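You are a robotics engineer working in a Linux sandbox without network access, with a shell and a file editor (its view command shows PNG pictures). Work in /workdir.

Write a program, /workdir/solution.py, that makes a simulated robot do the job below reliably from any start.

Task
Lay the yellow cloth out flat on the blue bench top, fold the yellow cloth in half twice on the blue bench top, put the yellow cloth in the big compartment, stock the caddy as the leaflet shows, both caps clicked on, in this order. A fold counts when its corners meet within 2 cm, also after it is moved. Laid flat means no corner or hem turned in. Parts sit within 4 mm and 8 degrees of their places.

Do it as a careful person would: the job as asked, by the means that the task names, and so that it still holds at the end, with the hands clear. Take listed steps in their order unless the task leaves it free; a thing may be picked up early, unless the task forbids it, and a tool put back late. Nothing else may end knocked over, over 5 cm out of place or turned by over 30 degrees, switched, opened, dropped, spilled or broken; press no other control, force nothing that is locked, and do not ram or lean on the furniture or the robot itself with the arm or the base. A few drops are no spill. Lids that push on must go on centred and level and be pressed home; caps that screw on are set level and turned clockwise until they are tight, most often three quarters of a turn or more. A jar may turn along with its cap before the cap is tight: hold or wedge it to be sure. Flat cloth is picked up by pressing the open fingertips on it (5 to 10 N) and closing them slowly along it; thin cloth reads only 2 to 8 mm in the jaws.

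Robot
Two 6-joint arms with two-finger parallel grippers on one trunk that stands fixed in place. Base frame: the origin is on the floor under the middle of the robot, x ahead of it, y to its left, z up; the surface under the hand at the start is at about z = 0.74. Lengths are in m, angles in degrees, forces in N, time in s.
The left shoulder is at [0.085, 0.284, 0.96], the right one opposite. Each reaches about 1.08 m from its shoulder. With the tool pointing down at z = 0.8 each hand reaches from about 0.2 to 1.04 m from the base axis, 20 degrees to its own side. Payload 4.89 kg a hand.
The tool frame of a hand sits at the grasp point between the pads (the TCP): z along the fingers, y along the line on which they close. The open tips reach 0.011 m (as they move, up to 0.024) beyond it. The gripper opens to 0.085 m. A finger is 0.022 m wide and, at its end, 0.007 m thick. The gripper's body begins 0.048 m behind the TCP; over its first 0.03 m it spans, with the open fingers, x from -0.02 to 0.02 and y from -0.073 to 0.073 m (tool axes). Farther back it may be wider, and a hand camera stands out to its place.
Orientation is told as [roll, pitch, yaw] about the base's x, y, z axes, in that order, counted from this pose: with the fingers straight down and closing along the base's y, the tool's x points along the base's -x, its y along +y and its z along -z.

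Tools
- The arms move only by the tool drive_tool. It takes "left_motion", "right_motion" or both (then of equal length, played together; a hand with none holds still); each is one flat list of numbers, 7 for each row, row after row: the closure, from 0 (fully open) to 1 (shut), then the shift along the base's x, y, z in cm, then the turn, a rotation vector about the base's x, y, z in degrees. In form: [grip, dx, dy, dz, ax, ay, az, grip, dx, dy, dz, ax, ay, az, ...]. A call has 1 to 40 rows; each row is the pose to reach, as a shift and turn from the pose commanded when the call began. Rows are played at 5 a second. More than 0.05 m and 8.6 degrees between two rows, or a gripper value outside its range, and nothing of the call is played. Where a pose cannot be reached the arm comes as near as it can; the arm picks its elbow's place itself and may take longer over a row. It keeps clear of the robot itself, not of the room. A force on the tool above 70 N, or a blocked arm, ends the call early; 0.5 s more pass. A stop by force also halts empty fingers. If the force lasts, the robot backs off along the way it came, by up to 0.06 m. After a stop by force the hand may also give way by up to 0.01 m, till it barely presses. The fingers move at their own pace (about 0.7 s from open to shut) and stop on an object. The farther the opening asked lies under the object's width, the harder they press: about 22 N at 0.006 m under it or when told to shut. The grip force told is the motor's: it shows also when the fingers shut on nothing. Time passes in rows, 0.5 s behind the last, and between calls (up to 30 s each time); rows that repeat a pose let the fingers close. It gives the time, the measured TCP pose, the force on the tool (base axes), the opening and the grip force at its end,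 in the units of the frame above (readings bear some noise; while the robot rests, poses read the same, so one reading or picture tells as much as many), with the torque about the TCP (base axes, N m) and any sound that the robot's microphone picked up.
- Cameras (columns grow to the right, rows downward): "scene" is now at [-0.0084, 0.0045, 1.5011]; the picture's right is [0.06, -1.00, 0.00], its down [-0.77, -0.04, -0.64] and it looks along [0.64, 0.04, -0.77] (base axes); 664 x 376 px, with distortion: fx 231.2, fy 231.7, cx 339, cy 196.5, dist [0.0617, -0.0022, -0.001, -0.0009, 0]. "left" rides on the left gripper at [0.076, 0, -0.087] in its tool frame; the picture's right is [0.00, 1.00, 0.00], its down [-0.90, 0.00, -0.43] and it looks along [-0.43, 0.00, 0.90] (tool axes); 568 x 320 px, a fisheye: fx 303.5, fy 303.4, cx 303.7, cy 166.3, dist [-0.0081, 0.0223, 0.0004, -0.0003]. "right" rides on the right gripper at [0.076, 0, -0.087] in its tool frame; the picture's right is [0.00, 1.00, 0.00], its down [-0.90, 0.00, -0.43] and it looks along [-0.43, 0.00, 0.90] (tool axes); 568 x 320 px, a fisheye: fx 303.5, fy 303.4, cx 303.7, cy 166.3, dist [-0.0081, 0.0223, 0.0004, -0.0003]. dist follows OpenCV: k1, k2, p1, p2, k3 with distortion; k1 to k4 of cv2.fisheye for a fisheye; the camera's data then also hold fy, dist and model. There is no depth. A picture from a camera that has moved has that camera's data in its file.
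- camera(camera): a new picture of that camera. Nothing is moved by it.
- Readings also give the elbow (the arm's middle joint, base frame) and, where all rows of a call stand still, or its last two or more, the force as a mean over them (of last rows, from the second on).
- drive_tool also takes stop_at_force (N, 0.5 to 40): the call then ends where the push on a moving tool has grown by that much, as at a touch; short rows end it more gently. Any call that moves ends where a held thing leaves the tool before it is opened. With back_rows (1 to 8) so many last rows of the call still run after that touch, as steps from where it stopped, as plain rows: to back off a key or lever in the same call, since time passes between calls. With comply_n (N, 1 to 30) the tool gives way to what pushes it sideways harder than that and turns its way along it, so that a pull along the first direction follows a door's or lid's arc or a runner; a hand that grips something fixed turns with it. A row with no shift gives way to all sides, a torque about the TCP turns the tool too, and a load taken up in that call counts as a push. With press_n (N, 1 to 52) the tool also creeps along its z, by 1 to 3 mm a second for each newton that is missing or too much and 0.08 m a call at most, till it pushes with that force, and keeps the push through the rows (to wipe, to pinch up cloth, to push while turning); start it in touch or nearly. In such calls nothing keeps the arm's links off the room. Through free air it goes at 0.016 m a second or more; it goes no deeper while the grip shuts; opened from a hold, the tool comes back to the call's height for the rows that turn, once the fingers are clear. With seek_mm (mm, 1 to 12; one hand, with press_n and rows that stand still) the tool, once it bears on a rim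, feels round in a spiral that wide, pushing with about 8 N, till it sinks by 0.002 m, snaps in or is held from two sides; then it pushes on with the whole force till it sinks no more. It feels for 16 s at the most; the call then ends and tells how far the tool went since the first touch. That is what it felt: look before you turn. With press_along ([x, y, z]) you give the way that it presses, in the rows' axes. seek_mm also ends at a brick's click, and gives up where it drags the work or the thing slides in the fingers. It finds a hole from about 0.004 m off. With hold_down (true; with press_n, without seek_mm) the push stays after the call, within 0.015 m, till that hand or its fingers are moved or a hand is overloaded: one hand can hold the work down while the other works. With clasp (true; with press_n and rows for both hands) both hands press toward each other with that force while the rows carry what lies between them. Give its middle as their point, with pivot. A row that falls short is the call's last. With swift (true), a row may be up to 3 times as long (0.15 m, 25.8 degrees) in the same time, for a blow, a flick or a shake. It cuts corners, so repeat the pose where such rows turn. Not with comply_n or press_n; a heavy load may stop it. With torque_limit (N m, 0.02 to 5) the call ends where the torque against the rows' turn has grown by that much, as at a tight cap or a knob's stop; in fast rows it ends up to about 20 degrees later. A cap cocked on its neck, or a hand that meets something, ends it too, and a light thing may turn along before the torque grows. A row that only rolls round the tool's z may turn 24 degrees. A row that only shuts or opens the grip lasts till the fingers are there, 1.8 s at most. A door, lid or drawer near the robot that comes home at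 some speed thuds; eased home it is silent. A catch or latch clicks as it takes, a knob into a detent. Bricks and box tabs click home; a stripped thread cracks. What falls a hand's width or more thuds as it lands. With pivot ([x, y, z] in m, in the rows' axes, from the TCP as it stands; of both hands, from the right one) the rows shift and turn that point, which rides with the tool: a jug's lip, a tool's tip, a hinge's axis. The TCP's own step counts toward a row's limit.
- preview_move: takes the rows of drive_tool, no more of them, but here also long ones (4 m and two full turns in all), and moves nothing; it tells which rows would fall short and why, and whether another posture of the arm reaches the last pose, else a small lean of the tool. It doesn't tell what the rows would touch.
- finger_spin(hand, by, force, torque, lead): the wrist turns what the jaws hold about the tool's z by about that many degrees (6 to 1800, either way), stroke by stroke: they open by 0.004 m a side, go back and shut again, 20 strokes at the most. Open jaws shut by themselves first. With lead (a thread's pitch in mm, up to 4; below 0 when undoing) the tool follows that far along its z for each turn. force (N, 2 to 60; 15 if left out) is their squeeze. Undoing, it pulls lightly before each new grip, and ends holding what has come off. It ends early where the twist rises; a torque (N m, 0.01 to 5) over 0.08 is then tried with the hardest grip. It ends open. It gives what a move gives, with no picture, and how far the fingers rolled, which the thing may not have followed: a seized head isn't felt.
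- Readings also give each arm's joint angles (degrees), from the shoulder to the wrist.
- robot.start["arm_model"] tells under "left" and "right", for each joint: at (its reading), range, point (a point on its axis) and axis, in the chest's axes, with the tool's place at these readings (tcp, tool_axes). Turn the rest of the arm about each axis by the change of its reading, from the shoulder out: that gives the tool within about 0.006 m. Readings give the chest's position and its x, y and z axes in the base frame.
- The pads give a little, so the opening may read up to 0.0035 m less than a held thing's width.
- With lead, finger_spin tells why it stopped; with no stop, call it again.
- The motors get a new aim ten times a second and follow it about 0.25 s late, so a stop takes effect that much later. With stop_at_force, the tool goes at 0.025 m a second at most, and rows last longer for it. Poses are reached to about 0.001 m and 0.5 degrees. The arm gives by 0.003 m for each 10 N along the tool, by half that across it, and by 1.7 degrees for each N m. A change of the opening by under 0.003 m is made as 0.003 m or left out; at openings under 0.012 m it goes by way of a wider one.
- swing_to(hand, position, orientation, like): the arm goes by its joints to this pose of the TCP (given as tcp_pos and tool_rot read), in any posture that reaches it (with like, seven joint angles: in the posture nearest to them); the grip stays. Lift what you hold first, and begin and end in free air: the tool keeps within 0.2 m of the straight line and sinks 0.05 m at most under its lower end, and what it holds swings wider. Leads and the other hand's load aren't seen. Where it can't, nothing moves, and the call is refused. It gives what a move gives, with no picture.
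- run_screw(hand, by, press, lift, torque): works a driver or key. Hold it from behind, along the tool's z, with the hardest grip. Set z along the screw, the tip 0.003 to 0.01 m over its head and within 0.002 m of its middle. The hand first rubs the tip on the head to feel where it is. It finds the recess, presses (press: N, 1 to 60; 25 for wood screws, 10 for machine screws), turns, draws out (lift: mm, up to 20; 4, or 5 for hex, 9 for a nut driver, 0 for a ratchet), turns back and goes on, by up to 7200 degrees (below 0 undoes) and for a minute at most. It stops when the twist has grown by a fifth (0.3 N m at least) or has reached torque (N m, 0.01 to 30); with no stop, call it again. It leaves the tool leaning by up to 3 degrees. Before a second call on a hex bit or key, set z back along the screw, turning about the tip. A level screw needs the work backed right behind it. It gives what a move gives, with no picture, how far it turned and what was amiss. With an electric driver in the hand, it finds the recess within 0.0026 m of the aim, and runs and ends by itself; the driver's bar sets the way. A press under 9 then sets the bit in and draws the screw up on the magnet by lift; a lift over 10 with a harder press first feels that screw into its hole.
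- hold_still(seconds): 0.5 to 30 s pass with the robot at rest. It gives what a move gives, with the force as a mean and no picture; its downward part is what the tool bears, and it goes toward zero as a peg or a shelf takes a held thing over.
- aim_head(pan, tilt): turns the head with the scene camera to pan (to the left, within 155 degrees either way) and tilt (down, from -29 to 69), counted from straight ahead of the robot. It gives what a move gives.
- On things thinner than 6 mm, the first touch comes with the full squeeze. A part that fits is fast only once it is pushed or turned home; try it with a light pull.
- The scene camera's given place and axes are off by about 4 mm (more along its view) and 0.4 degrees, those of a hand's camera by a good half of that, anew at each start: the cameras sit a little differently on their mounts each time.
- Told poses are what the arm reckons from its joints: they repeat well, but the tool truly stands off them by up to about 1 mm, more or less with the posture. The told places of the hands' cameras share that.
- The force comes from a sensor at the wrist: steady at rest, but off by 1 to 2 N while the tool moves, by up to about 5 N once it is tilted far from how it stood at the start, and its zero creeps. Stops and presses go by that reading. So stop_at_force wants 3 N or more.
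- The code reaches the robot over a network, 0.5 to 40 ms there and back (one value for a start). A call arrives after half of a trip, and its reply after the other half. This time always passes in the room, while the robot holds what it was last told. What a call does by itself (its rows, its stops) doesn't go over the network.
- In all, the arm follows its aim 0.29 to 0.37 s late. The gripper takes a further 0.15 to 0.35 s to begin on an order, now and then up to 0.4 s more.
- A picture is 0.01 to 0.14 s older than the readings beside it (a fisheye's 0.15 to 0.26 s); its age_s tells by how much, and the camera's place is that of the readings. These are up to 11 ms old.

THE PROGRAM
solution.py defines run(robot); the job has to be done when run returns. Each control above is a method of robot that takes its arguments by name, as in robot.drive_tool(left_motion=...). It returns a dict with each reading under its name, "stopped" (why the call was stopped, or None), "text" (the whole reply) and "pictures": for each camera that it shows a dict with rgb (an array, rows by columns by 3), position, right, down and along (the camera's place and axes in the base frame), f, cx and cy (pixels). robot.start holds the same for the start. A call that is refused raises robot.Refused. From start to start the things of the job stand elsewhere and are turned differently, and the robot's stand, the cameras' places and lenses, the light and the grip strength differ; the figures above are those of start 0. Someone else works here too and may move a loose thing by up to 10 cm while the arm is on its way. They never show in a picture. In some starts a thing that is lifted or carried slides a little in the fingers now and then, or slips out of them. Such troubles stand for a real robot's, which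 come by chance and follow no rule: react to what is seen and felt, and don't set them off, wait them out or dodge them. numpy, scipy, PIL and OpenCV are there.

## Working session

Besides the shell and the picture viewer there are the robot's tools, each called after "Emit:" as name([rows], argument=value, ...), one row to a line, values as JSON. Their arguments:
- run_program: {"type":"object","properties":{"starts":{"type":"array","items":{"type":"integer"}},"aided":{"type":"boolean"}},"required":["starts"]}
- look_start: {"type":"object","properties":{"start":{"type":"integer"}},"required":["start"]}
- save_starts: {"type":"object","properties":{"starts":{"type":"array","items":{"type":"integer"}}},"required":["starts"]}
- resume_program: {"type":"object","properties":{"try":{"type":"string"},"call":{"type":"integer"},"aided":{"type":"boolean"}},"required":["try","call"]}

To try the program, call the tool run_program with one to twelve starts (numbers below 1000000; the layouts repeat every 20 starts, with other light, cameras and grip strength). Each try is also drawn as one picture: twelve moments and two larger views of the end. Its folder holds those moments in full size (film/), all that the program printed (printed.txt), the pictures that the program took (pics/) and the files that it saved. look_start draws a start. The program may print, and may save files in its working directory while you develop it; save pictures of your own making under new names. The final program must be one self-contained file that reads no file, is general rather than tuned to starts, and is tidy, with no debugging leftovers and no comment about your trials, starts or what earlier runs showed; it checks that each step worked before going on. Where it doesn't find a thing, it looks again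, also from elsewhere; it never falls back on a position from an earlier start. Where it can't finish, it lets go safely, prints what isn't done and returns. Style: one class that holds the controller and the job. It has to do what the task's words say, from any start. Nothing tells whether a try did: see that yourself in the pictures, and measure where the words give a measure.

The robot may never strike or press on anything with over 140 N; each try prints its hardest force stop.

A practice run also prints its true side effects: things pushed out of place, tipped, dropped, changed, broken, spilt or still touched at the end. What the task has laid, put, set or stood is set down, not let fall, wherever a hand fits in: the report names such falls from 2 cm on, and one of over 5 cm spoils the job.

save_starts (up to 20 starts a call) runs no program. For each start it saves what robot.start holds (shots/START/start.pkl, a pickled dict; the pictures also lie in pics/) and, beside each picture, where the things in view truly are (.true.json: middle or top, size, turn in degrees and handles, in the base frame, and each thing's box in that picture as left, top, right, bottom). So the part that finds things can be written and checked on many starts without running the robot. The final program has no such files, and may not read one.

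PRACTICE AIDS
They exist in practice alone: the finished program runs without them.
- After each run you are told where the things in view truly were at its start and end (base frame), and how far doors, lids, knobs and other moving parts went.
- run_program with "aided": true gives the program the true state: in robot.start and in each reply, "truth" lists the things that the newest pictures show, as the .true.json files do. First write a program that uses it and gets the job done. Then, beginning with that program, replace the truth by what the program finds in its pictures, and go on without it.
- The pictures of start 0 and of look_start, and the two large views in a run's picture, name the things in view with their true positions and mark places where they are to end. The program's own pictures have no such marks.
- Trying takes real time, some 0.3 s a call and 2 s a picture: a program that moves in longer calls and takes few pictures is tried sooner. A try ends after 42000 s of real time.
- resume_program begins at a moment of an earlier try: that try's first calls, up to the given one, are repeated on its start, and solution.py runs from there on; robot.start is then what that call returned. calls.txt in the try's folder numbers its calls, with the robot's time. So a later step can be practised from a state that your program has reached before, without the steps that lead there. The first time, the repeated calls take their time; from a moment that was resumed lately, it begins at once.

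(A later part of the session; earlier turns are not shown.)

```bash
cd /workdir && cat src/50_cloth.py
```

```text
    # ------------------------------------------------------------ looking at the cloth

    def spot_cloth(self, view):
        """The cloth's middle and breadth, roughly, in one picture."""
        mask = cloth_mask(from_above(view, self.free_grid, BENCH_Z + 0.005), self.free_grid.step)
        if mask.sum() * self.free_grid.step ** 2 < 0.003:
            return None
        points = self.free_grid.xy[mask]
        return (points.min(0) + points.max(0)) / 2, float(np.ptp(points, axis=0).max())

    def search_cloth(self):
        """Look for the cloth with the head, then with each hand."""
        self.park(*HANDS)
        found = self.spot_cloth(self.look("scene"))
        for hand, x in itertools.product(HANDS[::-1], (0.45, 0.7)):
            found = found or self.spot_cloth(self.view_from(hand, np.array([x, 0.25 * SIDE[hand]]), 0.4))
        return found

    def view_cloth(self, aside):
        """A picture from straight above, a little to one side, with the left hand out of the way."""
        centre, breadth = self.cloth_at
        height = float(np.clip(1.6 * breadth, SURVEY_HEIGHT, 0.5))
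        rot = leaned(yawed(-90), way(90), CAMERA_TILT)
        pos = xyz(centre + height * np.array([aside, -0.21]), BENCH_Z + height) - rot.apply(CAMERA_AT)
        goals = {"right": (pos, within_reach("right", pos, rot), 0.0)}
        if self.pos["left"][1] < centre[1] + 0.35:
            goals["left"] = np.array([0.45, centre[1] + 0.45, 1.05]), yawed(0), 0.0
        self.travel(goals, 0.9)
        return self.look("right")

    def survey_cloth(self):
        """The cloth as two pictures show it; looks again from elsewhere if it isn't where it was left."""
        for _ in range(4):
            self.cloth_at = self.cloth_at or self.search_cloth()
            if self.cloth_at is None:
                return None
            first, (centre, breadth) = self.view_cloth(-0.16), self.cloth_at
            self.cloth_at = self.spot_cloth(first)
            if self.cloth_at and abs(self.cloth_at[0][1] - centre[1]) + (self.cloth_at[1] - breadth) / 2 < 0.045:
                cloth = see_cloth([first, self.view_cloth(0.16)], self.cloth_at[0])
                if cloth:
                    return cloth
        return None

    def choose_zone(self):
        """The middle of a free piece of bench, near the robot, to lay the cloth on."""
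        grid = self.free_grid
        self.free = ndimage.binary_closing(self.free, iterations=3)
        for pose in self.parts.values():
            self.free &= np.linalg.norm(grid.xy - pose[0][:2], axis=-1) > 0.04
        overhung = self.free | np.roll(self.free, -round(0.03 / grid.step), 0)
        margin = ndimage.distance_transform_cdt(np.pad(overhung, 1))[1:-1, 1:-1] * grid.step - CLOTH / 2
        worth = np.minimum(margin, 0.085) - 0.25 * np.linalg.norm(grid.xy, axis=-1)
        best = np.unravel_index(np.argmax(worth), grid.shape)
        self.zone = grid.xy[best]
        self.bench_edge = grid.xy[np.flatnonzero(~self.free[:best[0], best[1]]).max(initial=0), best[1], 0] + 0.014
        self.feel_edge()
        return margin[best] > 0

    def feel_edge(self):
        """Find the bench's near edge more exactly, by touching it with the right hand's shut fingers."""
        start = np.array([self.bench_edge - 0.036, -0.16, BENCH_Z + TIP - 0.008])
        self.travel({"right": (start + 0.02 * UP, yawed(0), 1.0)}, 0.9)
        if self.move("right", start, step=0.004, stop_at_force=4):
            self.move("right", start + [0.04, 0, 0], step=0.0013, stop_at_force=3)
            if self.reading["stopped"]:
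                self.bench_edge = self.measured("right")[0][0] + 0.011
        self.follow({"right": (start,)}, {"right": (start + 0.08 * UP,)}, step=0.02)

    # ------------------------------------------------------------ handling the cloth

    def tip_of(self, hand):
        return self.pos[hand] - TIP * self.rot[hand].apply(UP)

    def has_cloth(self, hand):
        return self.grip[hand] == 1.0 and self.gap(hand) > 0.0007

    def pinch_turns(self, grasps, turn=0.0, gather=0.0):
        """For {hand: (spot, closing direction, opening)}, rotations that keep the hands clear, also when they have
        slid together by a length and after a turn."""
        obstacles, choices, middle = self.obstacles(), {}, np.mean([spot for spot, _, _ in grasps.values()], 0)
        for hand, (spot, closing, opening) in grasps.items():
            tip, choices[hand] = xyz(spot, self.floor_at(spot) + 0.004), []
            near = obstacles[np.linalg.norm(obstacles[:, :2] - spot, axis=1) < 0.25]
            for flip, pitch in itertools.product((-90, 90), (0, -6, 6, -12, 12, -20, 20, -27, 27)):
                wanted = yawed(heading(closing) + flip) * pitched(pitch)
                pos, rot = tips_at(hand, tip, wanted)
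                wrist = wrap(heading(closing) + flip - arm_heading(hand, pos))
                cost = (pitch / 25) ** 2 + math.degrees((rot * wanted.inv()).magnitude()) / 8 + abs(wrist) / 1000
                if max(abs(wrist), abs(wrist + turn)) < 150 and (
                        len(near) == 0 or hand_clearance(near, pos, rot, opening) > 0.006):
                    choices[hand].append((cost, pos + xyz(gather * unit(middle - spot), 0), rot, opening))
        best = (3.0, None)
        for chosen in itertools.product(*choices.values()):
            cost = sum(choice[0] for choice in chosen)
            if len(chosen) == 2 and cost < best[0]:
                room = min(hand_clearance(hand_points(*a[1:], 4), *b[1:]) for a, b in (chosen, chosen[::-1]))
                cost += 40 * max(0.034 - room, 0) + 3 * (room < 0.009)
            if cost < best[0]:
                best = cost, {hand: choice[2] for hand, choice in zip(grasps, chosen)}
        return best[1]

    def pinch_pose(self, grasp, rot, up, layers, gap=None):
        """The pose of a hand over its grasp. At a side of several layers it leans, so that the outer finger
        sweeps the bench while the inner one stays where it pins them."""
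        spot, outward, opening = grasp
        floor, gap = self.floor_at(spot) + up, gap or opening
        if not layers:
            return xyz(spot, floor) + TIP * rot.apply(UP), rot
        lean = leaned(yawed(0), -outward, math.degrees(math.atan2(layers * (CLOTH_THICK + 0.0003), opening)))
        pin = xyz(spot - outward * opening / 2, floor + layers * CLOTH_THICK)
        return pin + lean.apply(xyz(outward * gap / 2, 0) + tip_reach(gap) * rot.apply(UP)), lean * rot

    def closing_rows(self, hand, grasp, rot, layers, slide):
        """Rows that slide a hand from where it stands and shut it; on several layers it shuts step by step instead."""
        opening, shares = grasp[2], (0, 0, 0, 0.5, 1, 1) if slide.any() else (0, 0)
        rows = [(closure(opening), self.pos[hand] + share * slide, self.rot[hand]) for share in shares]
        if not layers:
            return rows + [(1.0, *rows[-1][1:])] * 2
        gaps = np.linspace(opening, 0.0145, math.floor((opening - 0.0145) / 0.0032) + 1)
        asked = list(np.repeat(gaps[1:], 2)) + [0] * 4
        reached = list(np.linspace(opening, gaps[-1], 2 * len(gaps) - 1)) + [0.01, 0.006, 0.006]
        return rows + [(closure(ask), *self.pinch_pose(grasp, rot, 0, layers, gap)) for ask, gap in zip(asked, reached)]

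    def pinch(self, grasps, rots, unmoved=None, gather=0.0, layers=0):
        """Press the open hands on the cloth, slide them toward each other by a length, shut them and lift them a little.

        With a survey given, the hands shut only if the cloth still lies as surveyed."""
        middle = np.mean([spot for spot, _, _ in grasps.values()], 0)
        slides = {hand: xyz(gather * unit(middle - spot), 0) for hand, (spot, _, _) in grasps.items()}
        lifts = {hand: xyz(-END_EASE * bool(layers) * outward, 0.025) for hand, (_, outward, _) in grasps.items()}

        def station(hands, up, opening=True):
            return {hand: (*self.pinch_pose(grasps[hand], rots[hand], up, layers), closure(grasps[hand][2]) if opening else None)
                    for hand in hands}

        if not self.travel(station(grasps, 0.05), 0.9):
            return False
        empty = list(grasps)
        for attempt in range(2):
            self.follow(station(empty, 0.015), step=0.02)
            if not self.follow(station(empty, 0.0025 if layers else 0.004), step=0.005):
                break
            if unmoved and not attempt and any(has_moved(unmoved, self.look(hand), grasps[hand][0]) for hand in empty):
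                break
            self.drive({hand: self.closing_rows(hand, grasps[hand], rots[hand], layers, slides[hand]) for hand in empty},
                       press_n=7 + 2 * attempt, press_along=[0, 0, -1])
            self.follow({hand: (self.tip_of(hand) + lifts[hand] + TIP * rots[hand].apply(UP), rots[hand]) for hand in empty},
                        step=0.012)
            empty = [hand for hand in grasps if not self.has_cloth(hand)]
            if not empty:
                return True
            self.follow(station(empty, 0.025))
        self.follow(station(grasps, 0.01, opening=False), step=0.012)
        self.let_go(grasps)
        return False

    def let_go(self, hands, opening=0.04):
        """Open the hands and lift them clear; cloth that is still held up is first brought down on the free bench."""
        tips = {hand: self.tip_of(hand) for hand in hands}
        if any(self.has_cloth(hand) and (tip[2] > BENCH_Z + 0.04 or tip[0] < self.bench_edge + 0.03) for hand, tip in tips.items()):
            shift = xyz(self.zone - np.mean(list(tips.values()), 0)[:2], 0)
            self.carry(*({hand: tips_at(hand, xyz(tip + share * shift, max(tip[2], 0.9)), self.rot[hand])
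                          for hand, tip in tips.items()} for share in (0, 1)))
            self.carry({hand: tips_at(hand, xyz(self.tip_of(hand), BENCH_Z + 0.015), self.rot[hand]) for hand in hands})
        self.open_and_leave(hands, opening)

    def open_and_leave(self, hands, opening, onward=(0, 0)):
        self.follow({hand: (None, None, closure(opening)) for hand in hands})
        self.follow(*({hand: tips_at(hand, self.tip_of(hand) + xyz(onward, up), self.rot[hand]) for hand in hands}
                      for up in (0.01, 0.06)), step=0.015)

    def carry(self, *stations, step=0.03):
        """Follow stations with the cloth; if a hand loses it on the way, go on with the other."""
        for station in [None] + [stations[-1]] * 2:
            if self.follow(*(stations if station is None else [station]), step=step):
                return True
            if max(np.linalg.norm(self.force(hand)) for hand in stations[0]) > 15:
                break
        return False

    def swing_cloth(self, middle, line, height):
        """Lift the held cloth and take both hands, as one, to a middle, with the left toward a heading."""
        tips, rots = {hand: self.tip_of(hand) for hand in HANDS}, dict(self.rot)
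        start = (tips["left"] + tips["right"]) / 2
        turn = wrap(line - heading(tips["left"] - tips["right"]))
        stations = []
        for share in np.linspace(0, 1, 5):
            z = min(height, start[2] + 0.13 + 1.5 * share * (height - start[2]))
            centre, rot = xyz(start + share * (xyz(middle, 0) - start), z), yawed(share * turn)
            stations.append({hand: tips_at(hand, centre + xyz(rot.apply(tips[hand] - start), 0), rot * rots[hand])
                             for hand in HANDS})
        return self.carry(*stations), {hand: yawed(turn) * rots[hand] for hand in HANDS}

    def pull_taut(self):
        """Draw the hands apart till the cloth between them is straight."""
        line = unit(self.tip_of("left") - self.tip_of("right"))
        more = line * (0.37 - dist(self.tip_of("left"), self.tip_of("right"))) / 2
        self.follow({hand: (self.pos[hand] + SIDE[hand] * more,) for hand in HANDS}, step=0.0013, stop_at_force=3)
        tension = max((self.force("right") - self.force("left")) @ line / 2, 0)
        self.follow({hand: (self.pos[hand] - SIDE[hand] * line * (0.001 + 0.0005 * tension),) for hand in HANDS})

    def lay_down(self, stations, step):
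        """Lower the hanging cloth while drawing it forward, so that it trails flat behind the hands."""
        return self.carry(stations[0]) and self.carry(*stations[1:], step=step)

    def over_edge(self, end):
        """Where the cloth waits, still over the bench, before it is drawn over the near edge to a place."""
        return np.array([self.bench_edge + 0.12, end[1]])

    def edge_stations(self, ends, rots, forward, height):
        """The way out past the bench's near edge, down, and on to the hands' ends; the edge smooths what trails over it.
        Where the left wrist would meet the right arm out there, the hands lean more and keep to the left."""
        back = np.mean([end[0] for end in ends.values()]) - self.bench_edge
        for lean, aside in ((10, 0.0), (30, 0.0), (30, 0.015), (30, 0.03), (30, 0.05), (30, 0.075)):
            out = (back + 0.06, height, lean), (back + 0.06, 0.04, 30), (back, 0.018, 30)
            if self.can_follow(lay_stations(ends, rots, forward, out, aside - 0.008)):
                break
        onward = (max(back - 0.15, 0.015), 0.015, 0), (0, 0.013, 0)
        return lay_stations(ends, rots, forward, out, aside) + lay_stations(ends, rots, forward, onward)

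    def pair_ends(self, middle, line):
        half = way(line) * dist(self.tip_of("left")[:2], self.tip_of("right")[:2]) / 2
        return {hand: middle + SIDE[hand] * half for hand in HANDS}

    # ------------------------------------------------------------ laying the cloth flat

    def point_grasp(self, cloth, corner):
        """A pinch across a pointed place, short of its tip, where both fingers find cloth."""
        closing = across(corner.inward)
        for depth in np.arange(0.016 + 0.014 * (corner.odds > 0.2), 0.045, 0.002):
            spot = corner.at + depth * corner.inward
            if read_map(cloth.grid, cloth.mask, [spot + 0.024 * closing, spot - 0.024 * closing]).min() > 0.5:
                return spot, closing, 0.045
        return corner.at + 0.028 * corner.inward, closing, 0.06

    def hem_grasp(self, cloth, corner, other, outward):
        """A pinch across a straight piece of hem, near a corner but clear of its tip; None if there is no such piece."""
        line = unit(other - corner)
        along, out = (cloth.edge - corner) @ line, (cloth.edge - corner) @ outward
        for inset in np.arange(0.03, 0.075, 0.006):
            hem = out[(np.abs(out) < 0.04) & (np.abs(along - inset) < 0.011)]
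            if len(hem) and np.ptp(hem) < 0.006:
                return corner + inset * line + (hem.max() - 0.015) * outward, outward, 0.04
        return None

    def cloth_holds(self, cloth, tried, crosswise, stubborn):
        """Ways to hold the cloth with both hands: their worth, the grasps, the side's outward direction, if it is a hem.
< truncated lines 250-295 >
...0.004)), step=0.012)
        self.drive({hand: [(1.0, self.pos[hand] + share * xyz(stroke, 0), self.rot[hand])
                           for share in (0, 0, 0, 0, 0.25, 0.5, 0.75, 1)] for hand, (_, stroke) in strokes.items()},
                   press_n=4, press_along=[0, 0, -1])
        self.follow({hand: (self.pos[hand] + 0.06 * UP,) for hand in strokes}, step=0.02)

    def spread_out(self, forward, by_hem):
        """Hang the pinched cloth between the hands and lay it on the free piece of bench, the held side leading."""
        path = LAY_BY_HEM if by_hem else LAY_BY_POINTS
        back, up, _ = path[0]
        end = self.zone + forward * (CLOTH / 2 - HEM_BITE)
        lifted, rots = self.swing_cloth(self.over_edge(end) if forward[0] > 0 else end - back * forward, 90, BENCH_Z + up)
        if lifted and all(map(self.has_cloth, HANDS)):
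            self.pull_taut()
        ends = self.pair_ends(end, 90)
        if forward[0] < 0:
            stations = lay_stations(ends, rots, forward, path)
        elif all(map(self.has_cloth, HANDS)):
            stations = self.edge_stations(ends, rots, forward, up) + lay_stations(ends, rots, forward, path[-1:])
        else:
            stations = lay_stations(ends, rots, forward, ((end[0] - self.over_edge(end)[0], up, 0),) + path[-2:])
        laid = lifted and self.lay_down(stations, 0.02)
        self.let_go(HANDS, 0.045)
        if laid and by_hem:
            self.iron({hand: (self.tip_of(hand)[:2] + 0.008 * forward, 0.042 * forward + [0, 0.004 * SIDE[hand]])
                       for hand in HANDS}, dict(self.rot))
        self.cloth_at, self.laid_toward = (self.zone, CLOTH + 0.03), forward

    def shake_out(self, cloth, tried):
        """Lift the cloth by one place with one hand and draw it out on the free piece of bench."""
        corners = sorted(cloth.corners, key=lambda corner: sum(dist(corner.at, spot) < 0.04 for spot in tried) - corner.odds)
        for corner in corners:
            hand = "right" if corner.at[1] < self.zone[1] + 0.3 else "left"
            grasps = {hand: self.point_grasp(cloth, corner)}
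            rots = self.pinch_turns(grasps)
            if rots:
                break
        else:
            return
        tried.append(corner.at)
        if self.pinch(grasps, rots):
            self.carry({hand: tips_at(hand, xyz(self.tip_of(hand), BENCH_Z + 0.46), rots[hand])})
            self.lay_down(lay_stations({hand: self.zone - [0.13, 0]}, rots, way(180), LAY_BY_ONE_POINT), 0.02)
            self.let_go([hand])
            self.cloth_at, self.laid_toward = (self.zone + [0.05, 0], 0.4), np.zeros(2)
            tried.clear()

    def lay_flat(self):
        """Spread the cloth again and again till it lies flat, or as flat as it will; gives its survey."""
        tried, widest, stalls, finishes = [], 0.0, 0, 0
        for _ in range(LAYS):
            cloth = self.survey_cloth()
            if cloth is None or (self.zone is None and not self.choose_zone()):
                return None
            if is_flat(cloth, min(finishes, CURLED) if finishes < 9 else DOG_EARED):
                return cloth
            crosswise = cloth.spread < min(widest + 0.03, 0.93)
            stalls = 0 if cloth.spread > min(widest + 0.06, 0.72) else stalls + 1
            widest = max(widest, cloth.spread)
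            plan = self.choose_hold(cloth, tried, crosswise, finishes > 0) if stalls < 3 else None
            if plan is None:
                self.shake_out(cloth, tried)
                widest, stalls = 0.0, 0
            elif self.pinch(*plan[:2], gather=0.0 if plan[3] else GATHER):
                self.spread_out(*plan[2:])
                finishes += cloth.spread > 0.93
                tried.clear()
            else:
                tried += [spot for spot, _, _ in plan[0].values()]
        return None

    # ------------------------------------------------------------ folding and stowing the cloth

    def overhang_spot(self):
        """Where the halved cloth's open corner is to overhang, so that the scooping hand keeps clear of the parts."""
        obstacles = self.obstacles()
        for aside in (0.11, 0.09, 0.07, 0.05):
            hem = np.array([self.bench_edge - SCOOP_TRACK, self.zone[1] + aside])
            if hand_clearance(obstacles, *hem_scoop(hem)[1]["right"][:2], FULL_OPENING) > 0.012:
                break
        return np.array([self.bench_edge - OVERHANG, hem[1]])

    def fold_once(self, cloth):
        """Lift the cloth by the middles of its left and right side, and draw it on over the bench's edge so that
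        the halves lie on each other."""
        corners = corners_from(cloth, way(90))
        middles = corners[:2].mean(0), corners[2:].mean(0)
        line, forward = unit(middles[0] - middles[1]), way(STRIP_HEADING - 90)
        grasps = {hand: (middle - SIDE[hand] * 0.015 * line + 0.001 * across(line), across(line), 0.045)
                  for hand, middle in zip(HANDS, middles)}
        rots = self.pinch_turns(grasps, wrap(STRIP_HEADING - heading(line)))
        if not (rots and self.pinch(grasps, rots, cloth)):
            return
        end, height = self.overhang_spot() - CLOTH / 2 * way(STRIP_HEADING) + TRAIL * forward, CLOTH / 2 + 0.03
        lifted, rots = self.swing_cloth(self.over_edge(end), STRIP_HEADING, BENCH_Z + height)
        if lifted and all(map(self.has_cloth, HANDS)) and self.lay_down(
                self.edge_stations(self.pair_ends(end, STRIP_HEADING), rots, forward, height), 0.012):
            self.open_and_leave(HANDS, 0.026, 0.025 * forward)
        else:
            self.let_go(HANDS)
        self.cloth_at = end - 0.06 * forward, CLOTH

    def scoop(self, hem):
        """Take both layers of an overhanging corner by their faces; tells if the right hand has them."""
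        path = hem_scoop(hem)
        if not (self.travel(path[0], 0.9) and self.follow(*path[1:], step=0.005, stop_at_force=8)):
            return False
        self.follow(*hem_scoop(hem, (0.07, 0.058, 0.046, 0.035, 0.025, 0.015, 0.015, 0, 0), HEM_SCOOP[-1:]), step=0.02)
        return self.gap("right") > 1.6 * CLOTH_THICK

    def unscoop(self, hem):
        self.follow(*hem_scoop(hem, (0, 0.04, 0.04), HEM_SCOOP[-1:]), *hem_scoop(hem, (0.04,), HEM_SCOOP[:1]), step=0.01)

    def fold_again(self, cloth):
        """Take the halved cloth by both corners of its left end, and lay them on those of its right end.

        That end may be drawn along a little, so the hands look at it again before they come down."""
        crease = corners_from(cloth, way(90))[[0, 3]]
        outward = unit(crease[0] - crease[1])
        near = across(outward)
        ends = {hand: reach_of(cloth, crease.mean(0) + inset * near, outward, 0.008) for hand, inset in (("left", 0.016), ("right", 0.105))}
        goals = {hand: reach_of(cloth, crease.mean(0) + inset * near, -outward, 0.008) for hand, inset in (("left", 0.016), ("right", 0.125))}
        open_side = reach_of(cloth, goals["right"] + 0.022 * outward, near, 0.004)
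        hem = crossing(ends["right"], near, np.array([self.bench_edge - SCOOP_TRACK, 0]), way(90))
        grasps = {"left": (ends["left"] + (END_OPENING / 2 - END_BITE) * outward, outward, END_OPENING)}
        rots = {hand: yawed(heading(outward) + 90 * SIDE[hand]) for hand in HANDS}
        self.travel({"left": (xyz(crease[0] + [0.06, 0.2], 1.0), rots["left"])}, 1.0)
        scooped = self.scoop(hem)
        starts = {"right": self.tip_of("right")[:2]}
        upright = tips_at("right", xyz(starts["right"] - 0.016 * outward - 0.003 * near, BENCH_Z + 0.012), leaned(rots["right"], -near, 4))
        if not (scooped and self.follow({"right": upright}) and self.pinch(grasps, rots, layers=2)):
            self.park("left")
            self.unscoop(hem)
            return
        starts["left"] = self.tip_of("left")[:2] + END_EASE * outward
        spans = {hand: (2 * starts[hand] - ends[hand] - goals[hand]) @ outward * outward + 0.003 * near for hand in HANDS}

        def arc(stations, drifts):
            for share, up, roll, lean in stations:
                turned = {"left": leaned(rots["left"], near, lean), "right": leaned(rots["right"], outward, roll)}
                yield {hand: tips_at(hand, xyz(starts[hand] - share * spans[hand] + drifts[hand],
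                                               BENCH_Z + up + 0.012 * abs(rot.apply([0, 1, 0])[2])), rot) for hand, rot in turned.items()}

        carried = self.carry(*arc(FOLD_ARC[:-1], dict.fromkeys(HANDS, 0.0)), step=0.012)
        if carried:
            views = {hand: self.look(hand) for hand in HANDS}
            aside = drift_seen(views["right"], open_side, near)
            drifts = {hand: drift_seen(views[hand], goals[hand], -outward) + aside for hand in HANDS}
            carried = self.carry(*arc(FOLD_ARC[-2:], drifts), step=0.012)
        if carried:
            self.open_and_leave(HANDS, 0.024, -0.035 * outward)
        else:
            self.let_go(HANDS)
        self.cloth_at = crease[1] + CLOTH / 4 * (outward + near), 0.2

    def slide_out(self, pin, corner, fold, facing):
        """Press the right hand on the folded cloth and slide it till the near corner of its outer fold overhangs the bench's
        edge where the left hand can get at it. The right hand goes on holding it down. Gives how far it went, or None."""
        def pose(up):
            return *tips_at("right", xyz(pin, BENCH_Z + up), leaned(yawed(heading(facing)), facing, 20)), closure(0.04)

        if not self.travel({"left": PARKED["left"], "right": pose(0.04)}, 0.9):
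            return None
        obstacles = self.obstacles()
        for aside in (0.0, 0.025, -0.025, 0.05, -0.05, 0.075, 0.1):
            shift = np.array([min(self.bench_edge - 0.026 - corner[0], 0), aside])
            path = fold_scoop(np.array([self.bench_edge - SCOOP_TRACK, corner[1] + aside]), fold + shift, facing)
            pinning = {"right": (pose(0.004)[0] + xyz(shift, 0), self.rot["right"])}
            if (hand_clearance(obstacles, *path[-1]["left"][:2], 0.045) > 0.012
                    and self.can_follow([{**station, **pinning} for station in self.route(path[0], 0.85) + path])):
                break
        self.follow({"right": pose(0.009)}, step=0.006)
        shares = [0, 0, 0, *np.linspace(0, 1, 2 + int(np.linalg.norm(shift) / 0.0035)), 1]
        rows = [(closure(0.04), self.pos["right"] + share * xyz(shift, 0), self.rot["right"]) for share in shares]
        self.drive({"right": rows}, press_n=6, press_along=[0, 0, -1], hold_down=True)
        return shift

    def take_by_fold(self, cloth):
        """Take all layers of the folded cloth by their faces, at the middle of its outer fold; gives the way it faces, or None."""
        corners = corners_from(cloth, way(90))
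        along = unit(corners[0] - corners[1])
        facing = across(along)
        fold = reach_of(cloth, corners.mean(0), facing)
        shift = self.slide_out(fold - 0.08 * facing + 0.02 * along, corners[1], fold, facing)
        if shift is None:
            return None

        def path(middle):
            return fold_scoop(crossing(middle, along, np.array([self.bench_edge - SCOOP_TRACK, 0]), way(90)), middle, facing)

        fold = fold + shift
        self.cloth_at = fold - CLOTH / 4 * facing, 0.2
        if self.travel({"left": lower_tip_at(xyz(fold + 0.014 * facing, BENCH_Z + 0.03), scooping(facing, 45), 0.045)}, 0.85):
            fold = fold + drift_seen(self.look("left"), fold, facing)
            bite, rot = xyz(fold + [0, FOLD_SCOOP[-1][0]], BENCH_Z + 0.011), scooping(facing, 40)
            if self.follow(*path(fold), step=0.005):
                self.follow(*({"left": lower_tip_at(bite, rot, gap)} for gap in (0.035, 0.025, 0.015, 0.015, 0, 0)), step=0.02)
        held = self.has_cloth("left") and self.gap("left") > 1.6 * CLOTH_THICK
        if not held:
            self.follow({"left": (None, None, closure(0.045))}, {"left": (self.pos["left"] + xyz(0.04 * facing, 0.03),)}, step=0.01)
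        self.move("right", self.pos["right"] + 0.05 * UP, step=0.01)
        self.park("right")
        return facing if held else None

    def stow(self, cloth):
        """Draw the folded cloth by its outer fold over the caddy's wall into the big compartment.

        It is never hung up, for its inner layers would slide out."""
        facing, lead = self.take_by_fold(cloth), across(self.far_side())
        if facing is None:
            return
        start, wall, middle = self.tip_of("left")[:2], self.caddy[:2] - CADDY_HALF[0] * lead, placed(self.caddy, COMPARTMENT_AT)
        first, last = start - AXLE * facing, wall - (AXLE + 0.06) * lead
        track = bezier(first, first + 0.05 * facing, last - 0.06 * lead, last, count=24)
        ways = np.vstack([facing, unit(track[2:] - track[:-2]), lead])
        bend = track + AXLE * ways
        heights = np.interp((wall - bend) @ lead, (0.06, 0.14), (CADDY_RIM + 0.035, BENCH_Z + 0.02))
        tips = [*np.c_[bend, heights], xyz(wall + 0.05 * lead, CADDY_RIM + 0.03), xyz(middle - 0.03 * lead, CADDY_RIM + 0.015),
                xyz(middle + 0.04 * lead, CADDY_FLOOR + 0.018), xyz(middle + 0.06 * lead, CADDY_FLOOR + 0.01)]
        if self.carry(*({"left": tips_at("left", tip, yawed(heading(forward) - 90))}
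                        for tip, forward in itertools.zip_longest(tips, ways, fillvalue=lead)), step=0.012):
            self.open_and_leave(["left"], 0.024)
        else:
            self.let_go(["left"])
        self.cloth_at = middle, 0.2

    def is_stowed(self, cloth):
        inside = np.abs(seen_from(self.caddy, cloth.edge) - COMPARTMENT_AT).max() < COMPARTMENT_HALF + 0.008
        return inside and is_quartered(cloth, raised=0.019)

    def work_on(self, cloth, step, was_ready, is_done):
        """Do a step on the cloth, again if it left the cloth as it was; gives the survey that shows it done, or None."""
        for _ in range(4):
            step(cloth)
            cloth = self.survey_cloth()
            if cloth and is_done(cloth):
                return cloth
            if not (cloth and was_ready(cloth)):
                break
        return None

    def put_cloth_away(self):
        """Lay the cloth flat, fold it twice and stow it, from the beginning again if a step fails; gives what isn't done."""
        steps = {"folding the cloth once": (self.fold_once, lambda cloth: is_flat(cloth, DOG_EARED), is_halved),
                 "folding it again": (self.fold_again, is_halved, is_quartered),
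                 "putting it in the big compartment": (self.stow, is_quartered, self.is_stowed)}
        for _ in range(3):
            cloth = flat = self.lay_flat()
            undone = [] if flat and is_flat(flat, CURLED) else ["laying the cloth flat"]
            for name, step in steps.items():
                cloth = cloth and self.work_on(cloth, *step)
                undone += [] if cloth else [name]
            if cloth or not flat:
                break
        return undone
```

```bash
cd /workdir && sed -n 248,298p src/50_cloth.py; cat src/20_clothvis.py src/80_job.py src/90_main.py
```

```text
    def cloth_holds(self, cloth, tried, crosswise, stubborn):
        """Ways to hold the cloth with both hands: their worth, the grasps, the side's outward direction, if it is a hem.

        Of a cloth that is nearly spread, the hem is preferred that is likely to be turned, as the sides next to it are short.
        A corner that stays turned in is made to trail, best over the bench's edge."""
        sides = []
        if cloth.quad and cloth.spread > 0.72:
            ends = [SimpleNamespace(at=at, odds=max(corner.odds * (dist(corner.at, at) < 0.015) for corner in cloth.corners))
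                    for at in cloth.quad.corners]
            sides = [(*pair, k) for k in range(4) for pair in itertools.permutations((ends[k], ends[(k + 1) % 4]))]
        for a, b, side in sides + [(a, b, None) for a, b in itertools.permutations(cloth.corners, 2)]:
            apart, hem, line, is_side = dist(a.at, b.at), runs_along(cloth, a.at, b.at), unit(a.at - b.at), side is not None
            if apart < 0.14 or line[1] < -0.25:
                continue
            outward = across(line) * np.sign(across(line) @ (a.at - cloth.centre))
            worth = (a.odds + 0.06 + 0.3 * is_side) * (b.odds + 0.06 + 0.3 * is_side) * (1 + 2 * hem ** 2)
            worth *= 0.15 + math.exp(-((CLOTH - apart) / 0.05) ** 2) if cloth.spread > 0.6 else min(apart, 0.24)
            worth *= (0.05 if apart > 1.05 * CLOTH else 1) * (1 + 0.3 * line[1] + 0.1 * line[0])
            worth *= 4 ** -(hem * outward @ self.laid_toward) * (0.1 + line[0] ** 2 if crosswise else 1)
            if is_side and cloth.spread > 0.93 and stubborn and cloth.quad.blunt.max() > 0.009:
                worth *= 1 if (np.argmax(cloth.quad.blunt) - side) % 4 < 2 else 60 if outward @ across(line) < 0 else 20
            elif is_side and cloth.spread > 0.93:
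                worth *= math.exp((CLOTH - cloth.quad.sides[[side - 1, side - 3]].min()) / 0.006)
            worth *= 0.4 ** sum(dist(corner.at, spot) < 0.04 for corner in (a, b) for spot in tried)
            grasps = [self.hem_grasp(cloth, one.at, other.at, outward) for one, other in ((a, b), (b, a))]
            true_hem = hem > 0.9 and abs(apart / CLOTH - 0.97) < 0.06 and min(a.odds, b.odds) > 0.25
            if all(grasps) and (true_hem or is_side and hem > 0.7 and 0.8 < apart / CLOTH < 1.06):
                yield worth * (10 if cloth.spread > 0.72 else 1.5), grasps, outward, True
            elif not is_side:
                yield worth, [self.point_grasp(cloth, corner) for corner in (a, b)], outward, False

    def choose_hold(self, cloth, tried, crosswise, stubborn):
        """The best hold within reach: grasps, rotations, which way to lay the cloth the same side up, and if it is a hem.

        A hold that is crosswise to the last one opens the folds which that one kept."""
        holds = sorted(self.cloth_holds(cloth, tried, crosswise, stubborn), key=lambda hold: -hold[0])
        for _, (left, right), outward, by_hem in holds[:10]:
            grasps, turn = {"left": left, "right": right}, wrap(90 - heading(left[0] - right[0]))
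            on_bench = read_map(self.free_grid, self.free, [left[0], right[0]]).min() > 0.5
            rots = on_bench and self.pinch_turns(grasps, turn, 0.0 if by_hem else GATHER)
            if rots and self.can_follow(self.route({hand: self.pinch_pose(grasps[hand], rots[hand], 0, 0) for hand in HANDS}, 0.9)):
                return grasps, rots, way(0 if way(heading(outward) + turn)[0] > 0 else 180), by_hem
        return None

    def iron(self, strokes, rots):
        """Press the shut fingertips lightly on the cloth and stroke it out, for {hand: (start, stroke)}."""
        self.follow(*({hand: (*tips_at(hand, xyz(start, BENCH_Z + up), rots[hand]), 1.0) for hand, (start, _) in strokes.items()}
                      for up in (0.04, 0.03, 0.004)), step=0.012)
        self.drive({hand: [(1.0, self.pos[hand] + share * xyz(stroke, 0), self.rot[hand])
                           for share in (0, 0, 0, 0, 0.25, 0.5, 0.75, 1)] for hand, (_, stroke) in strokes.items()},
                   press_n=4, press_along=[0, 0, -1])


# ---------------------------------------------------------------- seeing the cloth

def yellowness(rgb):
    """Above 0 on yellow, about 0 on grey and below 0 on blue, whatever the brightness."""
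    r, g, b = np.moveaxis(rgb, -1, 0)
    return (np.minimum(r, g) - b) / (r + g + b + 30)


def is_bench(rgb, blueness=0.055):
    r, g, b = np.moveaxis(rgb, -1, 0)
    return ((b - r) / (r + g + b + 30) > blueness) & (g > r) & (b > 25)


def cloth_mask(rgb, step):
    """The cloth in a picture from above with cells of this size."""
    smooth = cv2.GaussianBlur(rgb, (0, 0), max(0.5, 0.0008 / step))
    yellow = yellowness(smooth)
    hue = smooth[..., 1] / (smooth[..., 0] + 1)
    parts = [m for m in blobs((yellow > 0.17) & (hue > 0.55), 0.0006 / step ** 2) if np.median(hue[m]) > 0.62]
    if not parts:
        return np.zeros(yellow.shape, bool)
    main = max(parts, key=lambda m: m.sum() * min(np.median(hue[m]) - 0.6, 0.1))
    near = grown(main, max(1, 0.003 / step))
    return ndimage.binary_fill_holes(main | (near & (yellow > 0.09)))


def outline(grid, mask):
    """The mask's outer edge, anticlockwise, with a point every millimetre."""
    found = cv2.findContours(mask.astype(np.uint8), cv2.RETR_EXTERNAL, cv2.CHAIN_APPROX_NONE)[0]
    edge = max(found, key=len)[:, 0, ::-1] * grid.step + grid.corner
    edge = ndimage.gaussian_filter1d(edge, 1.0, axis=0, mode="wrap")
    if np.sum(edge[:, 0] * np.roll(edge[:, 1], -1) - edge[:, 1] * np.roll(edge[:, 0], -1)) < 0:
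        edge = edge[::-1]
    edge = np.vstack([edge, edge[:1]])
    run = np.r_[0, np.cumsum(np.linalg.norm(np.diff(edge, axis=0), axis=1))]
    marks = np.arange(0, run[-1], 0.001)
    return np.stack([np.interp(marks, run, edge[:, k]) for k in range(2)], -1)


def fit_line(points):
    """A line through the points: a point on it, its direction (first to last) and the worst miss."""
    middle = points.mean(0)
    direction = np.linalg.eigh((points - middle).T @ (points - middle))[1][:, 1]
    direction = direction * np.sign(direction @ (points[-1] - points[0]) + 1e-12)
    return middle, direction, float(np.abs((points - middle) @ across(direction)).max())


def crossing(p, u, q, v):
    return p + u * ((q - p) @ across(v)) / (u @ across(v) + 1e-12)


def outline_corners(edge, bare):
    """The pointed places of an outline. bare(points) tells where the cloth is seen to end."""
    count, span = len(edge), 10
    back, forth = unit(np.roll(edge, span, 0) - edge), unit(np.roll(edge, -span, 0) - edge)
    angle = np.degrees(np.arctan2(forth[:, 0] * back[:, 1] - forth[:, 1] * back[:, 0], (back * forth).sum(1))) % 360
    outside = edge + 0.005 * unit((np.roll(edge, -2, 0) - np.roll(edge, 2, 0)) @ [[0, -1], [1, 0]])
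    free = bare(outside) > 0.5
    corners = []
    for i in np.flatnonzero((angle < 140) & (angle <= ndimage.minimum_filter1d(angle, 17, mode="wrap"))):
        if free[(i + np.arange(-9, 10)) % count].mean() < 0.75:
            continue
        arms = []
        for side in (1, -1):
            points = edge[(i + side * np.arange(3, 28)) % count]
            length = 9
            while length + 3 < len(points) and fit_line(points[:length + 3])[2] < 0.001 + 0.012 * length / 1000:
                length += 3
            arms.append(fit_line(points[:length])[:2])
        (p, u), (q, v) = arms
        opening = math.degrees(math.atan2(across(u) @ v, u @ v)) % 360
        tip = crossing(p, u, q, v) if 25 < opening < 155 else edge[i]
        blunt = float(np.linalg.norm(edge[(i + np.arange(-6, 7)) % count] - tip, axis=1).min())
        corners.append(SimpleNamespace(at=tip if blunt < 0.004 else edge[i], inward=unit(u + v), angle=opening))
    return corners


def picture_corners(view, grid):
    """The cloth's mask, where there is none for sure, and its outline's corners, as one picture shows them."""
    mask = cloth_mask(from_above(view, grid), grid.step)
    bare = (read_picture(view.valid, project(view, at_height(grid.xy, BENCH_Z))) > 0.9) & ~mask
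    return mask, bare, outline_corners(outline(grid, mask), lambda p: read_map(grid, bare, p)) if mask.any() else []


def sight_lines_meet(first, p, second, q):
    """Where the lines from two cameras to points of the bench come closest, and how close."""
    u, v = unit(xyz(p, BENCH_Z) - first.origin), unit(xyz(q, BENCH_Z) - second.origin)
    s, t = np.linalg.lstsq(np.stack([u, -v], 1), second.origin - first.origin, rcond=None)[0]
    a, b = first.origin + s * u, second.origin + t * v
    return (a + b) / 2, dist(a, b)


def see_cloth(views, centre):
    """The cloth's footprint and pointed places, with their heights, from two pictures."""
    grid = make_grid(centre, 0.3, 0.001)
    (mask_a, bare_a, corners_a), (mask_b, bare_b, corners_b) = (picture_corners(v, grid) for v in views)
    parts = blobs((mask_a | mask_b) & ~bare_a & ~bare_b, 1500)
    if not parts:
        return None
    pairs = []
    for a, b in itertools.product(corners_a, corners_b):
        point, miss = sight_lines_meet(views[0], a.at, views[1], b.at)
        height = point[2] - BENCH_Z
        if miss < 0.004 and -0.008 < height < 0.06 and a.inward @ b.inward > 0.75:
            pairs.append((miss + 0.05 * abs(height), a, b, point))
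    corners, used = [], set()
    for _, a, b, point in sorted(pairs, key=lambda pair: pair[0]):
        if id(a) not in used and id(b) not in used:
            used |= {id(a), id(b)}
            corners.append(SimpleNamespace(at=point[:2], inward=unit(a.inward + b.inward),
                                           odds=true_corner_odds((a.angle + b.angle) / 2, point[2] - BENCH_Z)))
    mask, edge = parts[0], outline(grid, parts[0])
    centre = grid.xy[mask].mean(0)
    for angle in range(0, 360, 30):
        tip = edge[np.argmax(edge @ way(angle))]
        if all(dist(tip, corner.at) > 0.03 for corner in corners):
            near = grid.xy[mask & (np.linalg.norm(grid.xy - tip, axis=-1) < 0.03)]
            corners.append(SimpleNamespace(at=tip, inward=unit(near.mean(0) - tip), odds=0.0))
    return SimpleNamespace(grid=grid, mask=mask, edge=edge, corners=corners, centre=centre, quad=fit_quad(edge),
                           spread=mask.sum() * (grid.step / CLOTH) ** 2)


def true_corner_odds(angle, height):
    """How likely a pointed place is one of the cloth's own corners: those tend to be sharp and to lie low."""
    return 1 / (1 + math.exp(0.055 * (angle - 90) + 260 * np.clip(height, 0, 0.012) - 1.1))


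def fit_quad(edge):
    """Four straight sides for an outline: their corners, anticlockwise, and how far the outline strays from them."""
    corners = cv2.boxPoints(cv2.minAreaRect(np.float32(1000 * edge))).astype(float) / 1000
    if across(corners[1] - corners[0]) @ (corners[2] - corners[1]) < 0:
        corners = corners[::-1]
    for _ in range(2):
        lines = []
        for a, b in zip(corners, np.roll(corners, -1, 0)):
            along, inward = seen_from(np.r_[a, heading(b - a)], edge).T
            points = edge[(np.abs(along / dist(a, b) - 0.5) < 0.4) & (np.abs(inward) < 0.03)]
            if len(points) < 0.5 * dist(a, b) / 0.001:
                return None
            lines.append(fit_line(points))
        corners = np.array([crossing(*before[:2], *line[:2]) for before, line in zip(lines[-1:] + lines, lines)])
    return SimpleNamespace(corners=corners, sides=np.linalg.norm(np.roll(corners, -1, 0) - corners, axis=1),
                           wavy=max(line[2] for line in lines),
                           blunt=np.linalg.norm(edge - corners[:, None], axis=-1).min(1))


def corners_from(cloth, facing):
    """The corners of the cloth's outline, anticlockwise, beginning with the side that faces a direction."""
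    corners = cloth.quad.corners
    return np.roll(corners, -np.argmax(unit(np.roll(corners, -1, 0) - corners) @ across(facing)), 0)


def reach_of(cloth, start, direction, breadth=0.012):
    """Where the cloth ends on a track that leads from a place in a direction."""
    along, aside = seen_from(np.r_[start, heading(direction)], cloth.edge).T
    return start + along[np.abs(aside) < max(breadth, np.abs(aside).min() + 0.004)].max() * direction


def drift_seen(view, end, direction):
    """How far the cloth's outline has gone in a direction from where it ended, as a picture shows it; nil where it doesn't."""
    track = np.arange(-0.016, 0.016, 0.0002)[:, None] * direction
    yellow = yellowness(read_picture(view.rgb, project(view, at_height(end + track, BENCH_Z + 0.002)))) > 0.1
    return track[np.flatnonzero(yellow).max()] if yellow.any() and not yellow[-1] else np.zeros(2)


def is_flat(cloth, leeway):
    """Tells if the cloth lies flat, no corner or hem turned in; the more leeway, the more its tips may curl."""
    quad = cloth.quad
    return (quad is not None and cloth.spread > 0.992 - 0.003 * leeway
            and quad.sides.min() > CLOTH - 0.007 - 0.001 * leeway and np.ptp(quad.sides) < 0.01 + 0.0005 * leeway
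            and quad.blunt.max() < 0.0065 + 0.0013 * leeway and quad.wavy < 0.0045 + 0.0007 * leeway)


def is_halved(cloth):
    """Tells if the outline is that of a cloth folded once; the end that overhangs the bench may droop."""
    quad = cloth.quad
    if quad is None or quad.wavy > 0.014:
        return False
    excess = np.sort(quad.sides) - CLOTH * np.array([0.5, 0.5, 1, 1])
    return -0.02 < excess.min() and excess.max() < 0.017


def is_quartered(cloth, raised=0.0):
    """Tells if the outline is as square and as small as corners that meet leave it; lying raised, it looks larger."""
    quad = cloth.quad
    return (quad is not None and quad.wavy < 0.007 and np.ptp(quad.sides) < 0.016
            and abs(quad.sides.max() / (1 + raised / SURVEY_HEIGHT) - CLOTH / 2) < 0.013)


def runs_along(cloth, a, b):
    """The share of the straight line between two places that follows the cloth's outline."""
    line = np.linspace(a, b, 20)
    return float((np.linalg.norm(line[:, None] - cloth.edge[::3], axis=-1).min(1) < 0.009).mean())


def has_moved(cloth, view, spot):
    """Tells if a picture shows the cloth's outline near a spot elsewhere than it was."""
    grid = make_grid(spot, 0.08, 0.002)
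    top, was = from_above(view, grid, BENCH_Z + 0.003), read_map(cloth.grid, cloth.mask, grid.xy) > 0.5
    return bool(shrunk(np.where(was, is_bench(top, 0.03), yellowness(top) > 0.17), 3).sum() > 25)

    # ------------------------------------------------------------ the job

    def park(self, *hands):
        self.travel({hand: PARKED[hand] for hand in hands}, 0.95)

    def get_ready(self):
        """Find the things of the job and calibrate the hands' cameras; tells if the caddy was measured."""
        self.cloth_at = self.search_cloth()
        if not any(self.find_caddy() and self.calibrate("left") for _ in range(3)):
            return False
        self.find_parts(list(PARTS))
        self.park("left")
        self.calibrate("right")
        return True

    def stock_caddy(self):
        """Stock the caddy in the leaflet's order; gives what isn't done."""
        self.park("right")
        self.find_caddy()
        self.find_parts(list(PARTS))
        return ["stocking the " + name for name in PARTS if not self.stock(name)]

    def run(self):
        undone = ["finding the caddy, and all that follows"]
        try:
            if self.get_ready():
                undone = ["folding and stowing the cloth", "stocking the caddy"]
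                undone[:1] = self.put_cloth_away()
                undone[-1:] = self.stock_caddy()
            self.park(*HANDS)
        except self.robot.Refused as refusal:
            print("A call was refused:", refusal)
        print("Not done: " + "; ".join(undone) if undone else "The job is done.")


def run(robot):
    CaddyJob(robot).run()
```

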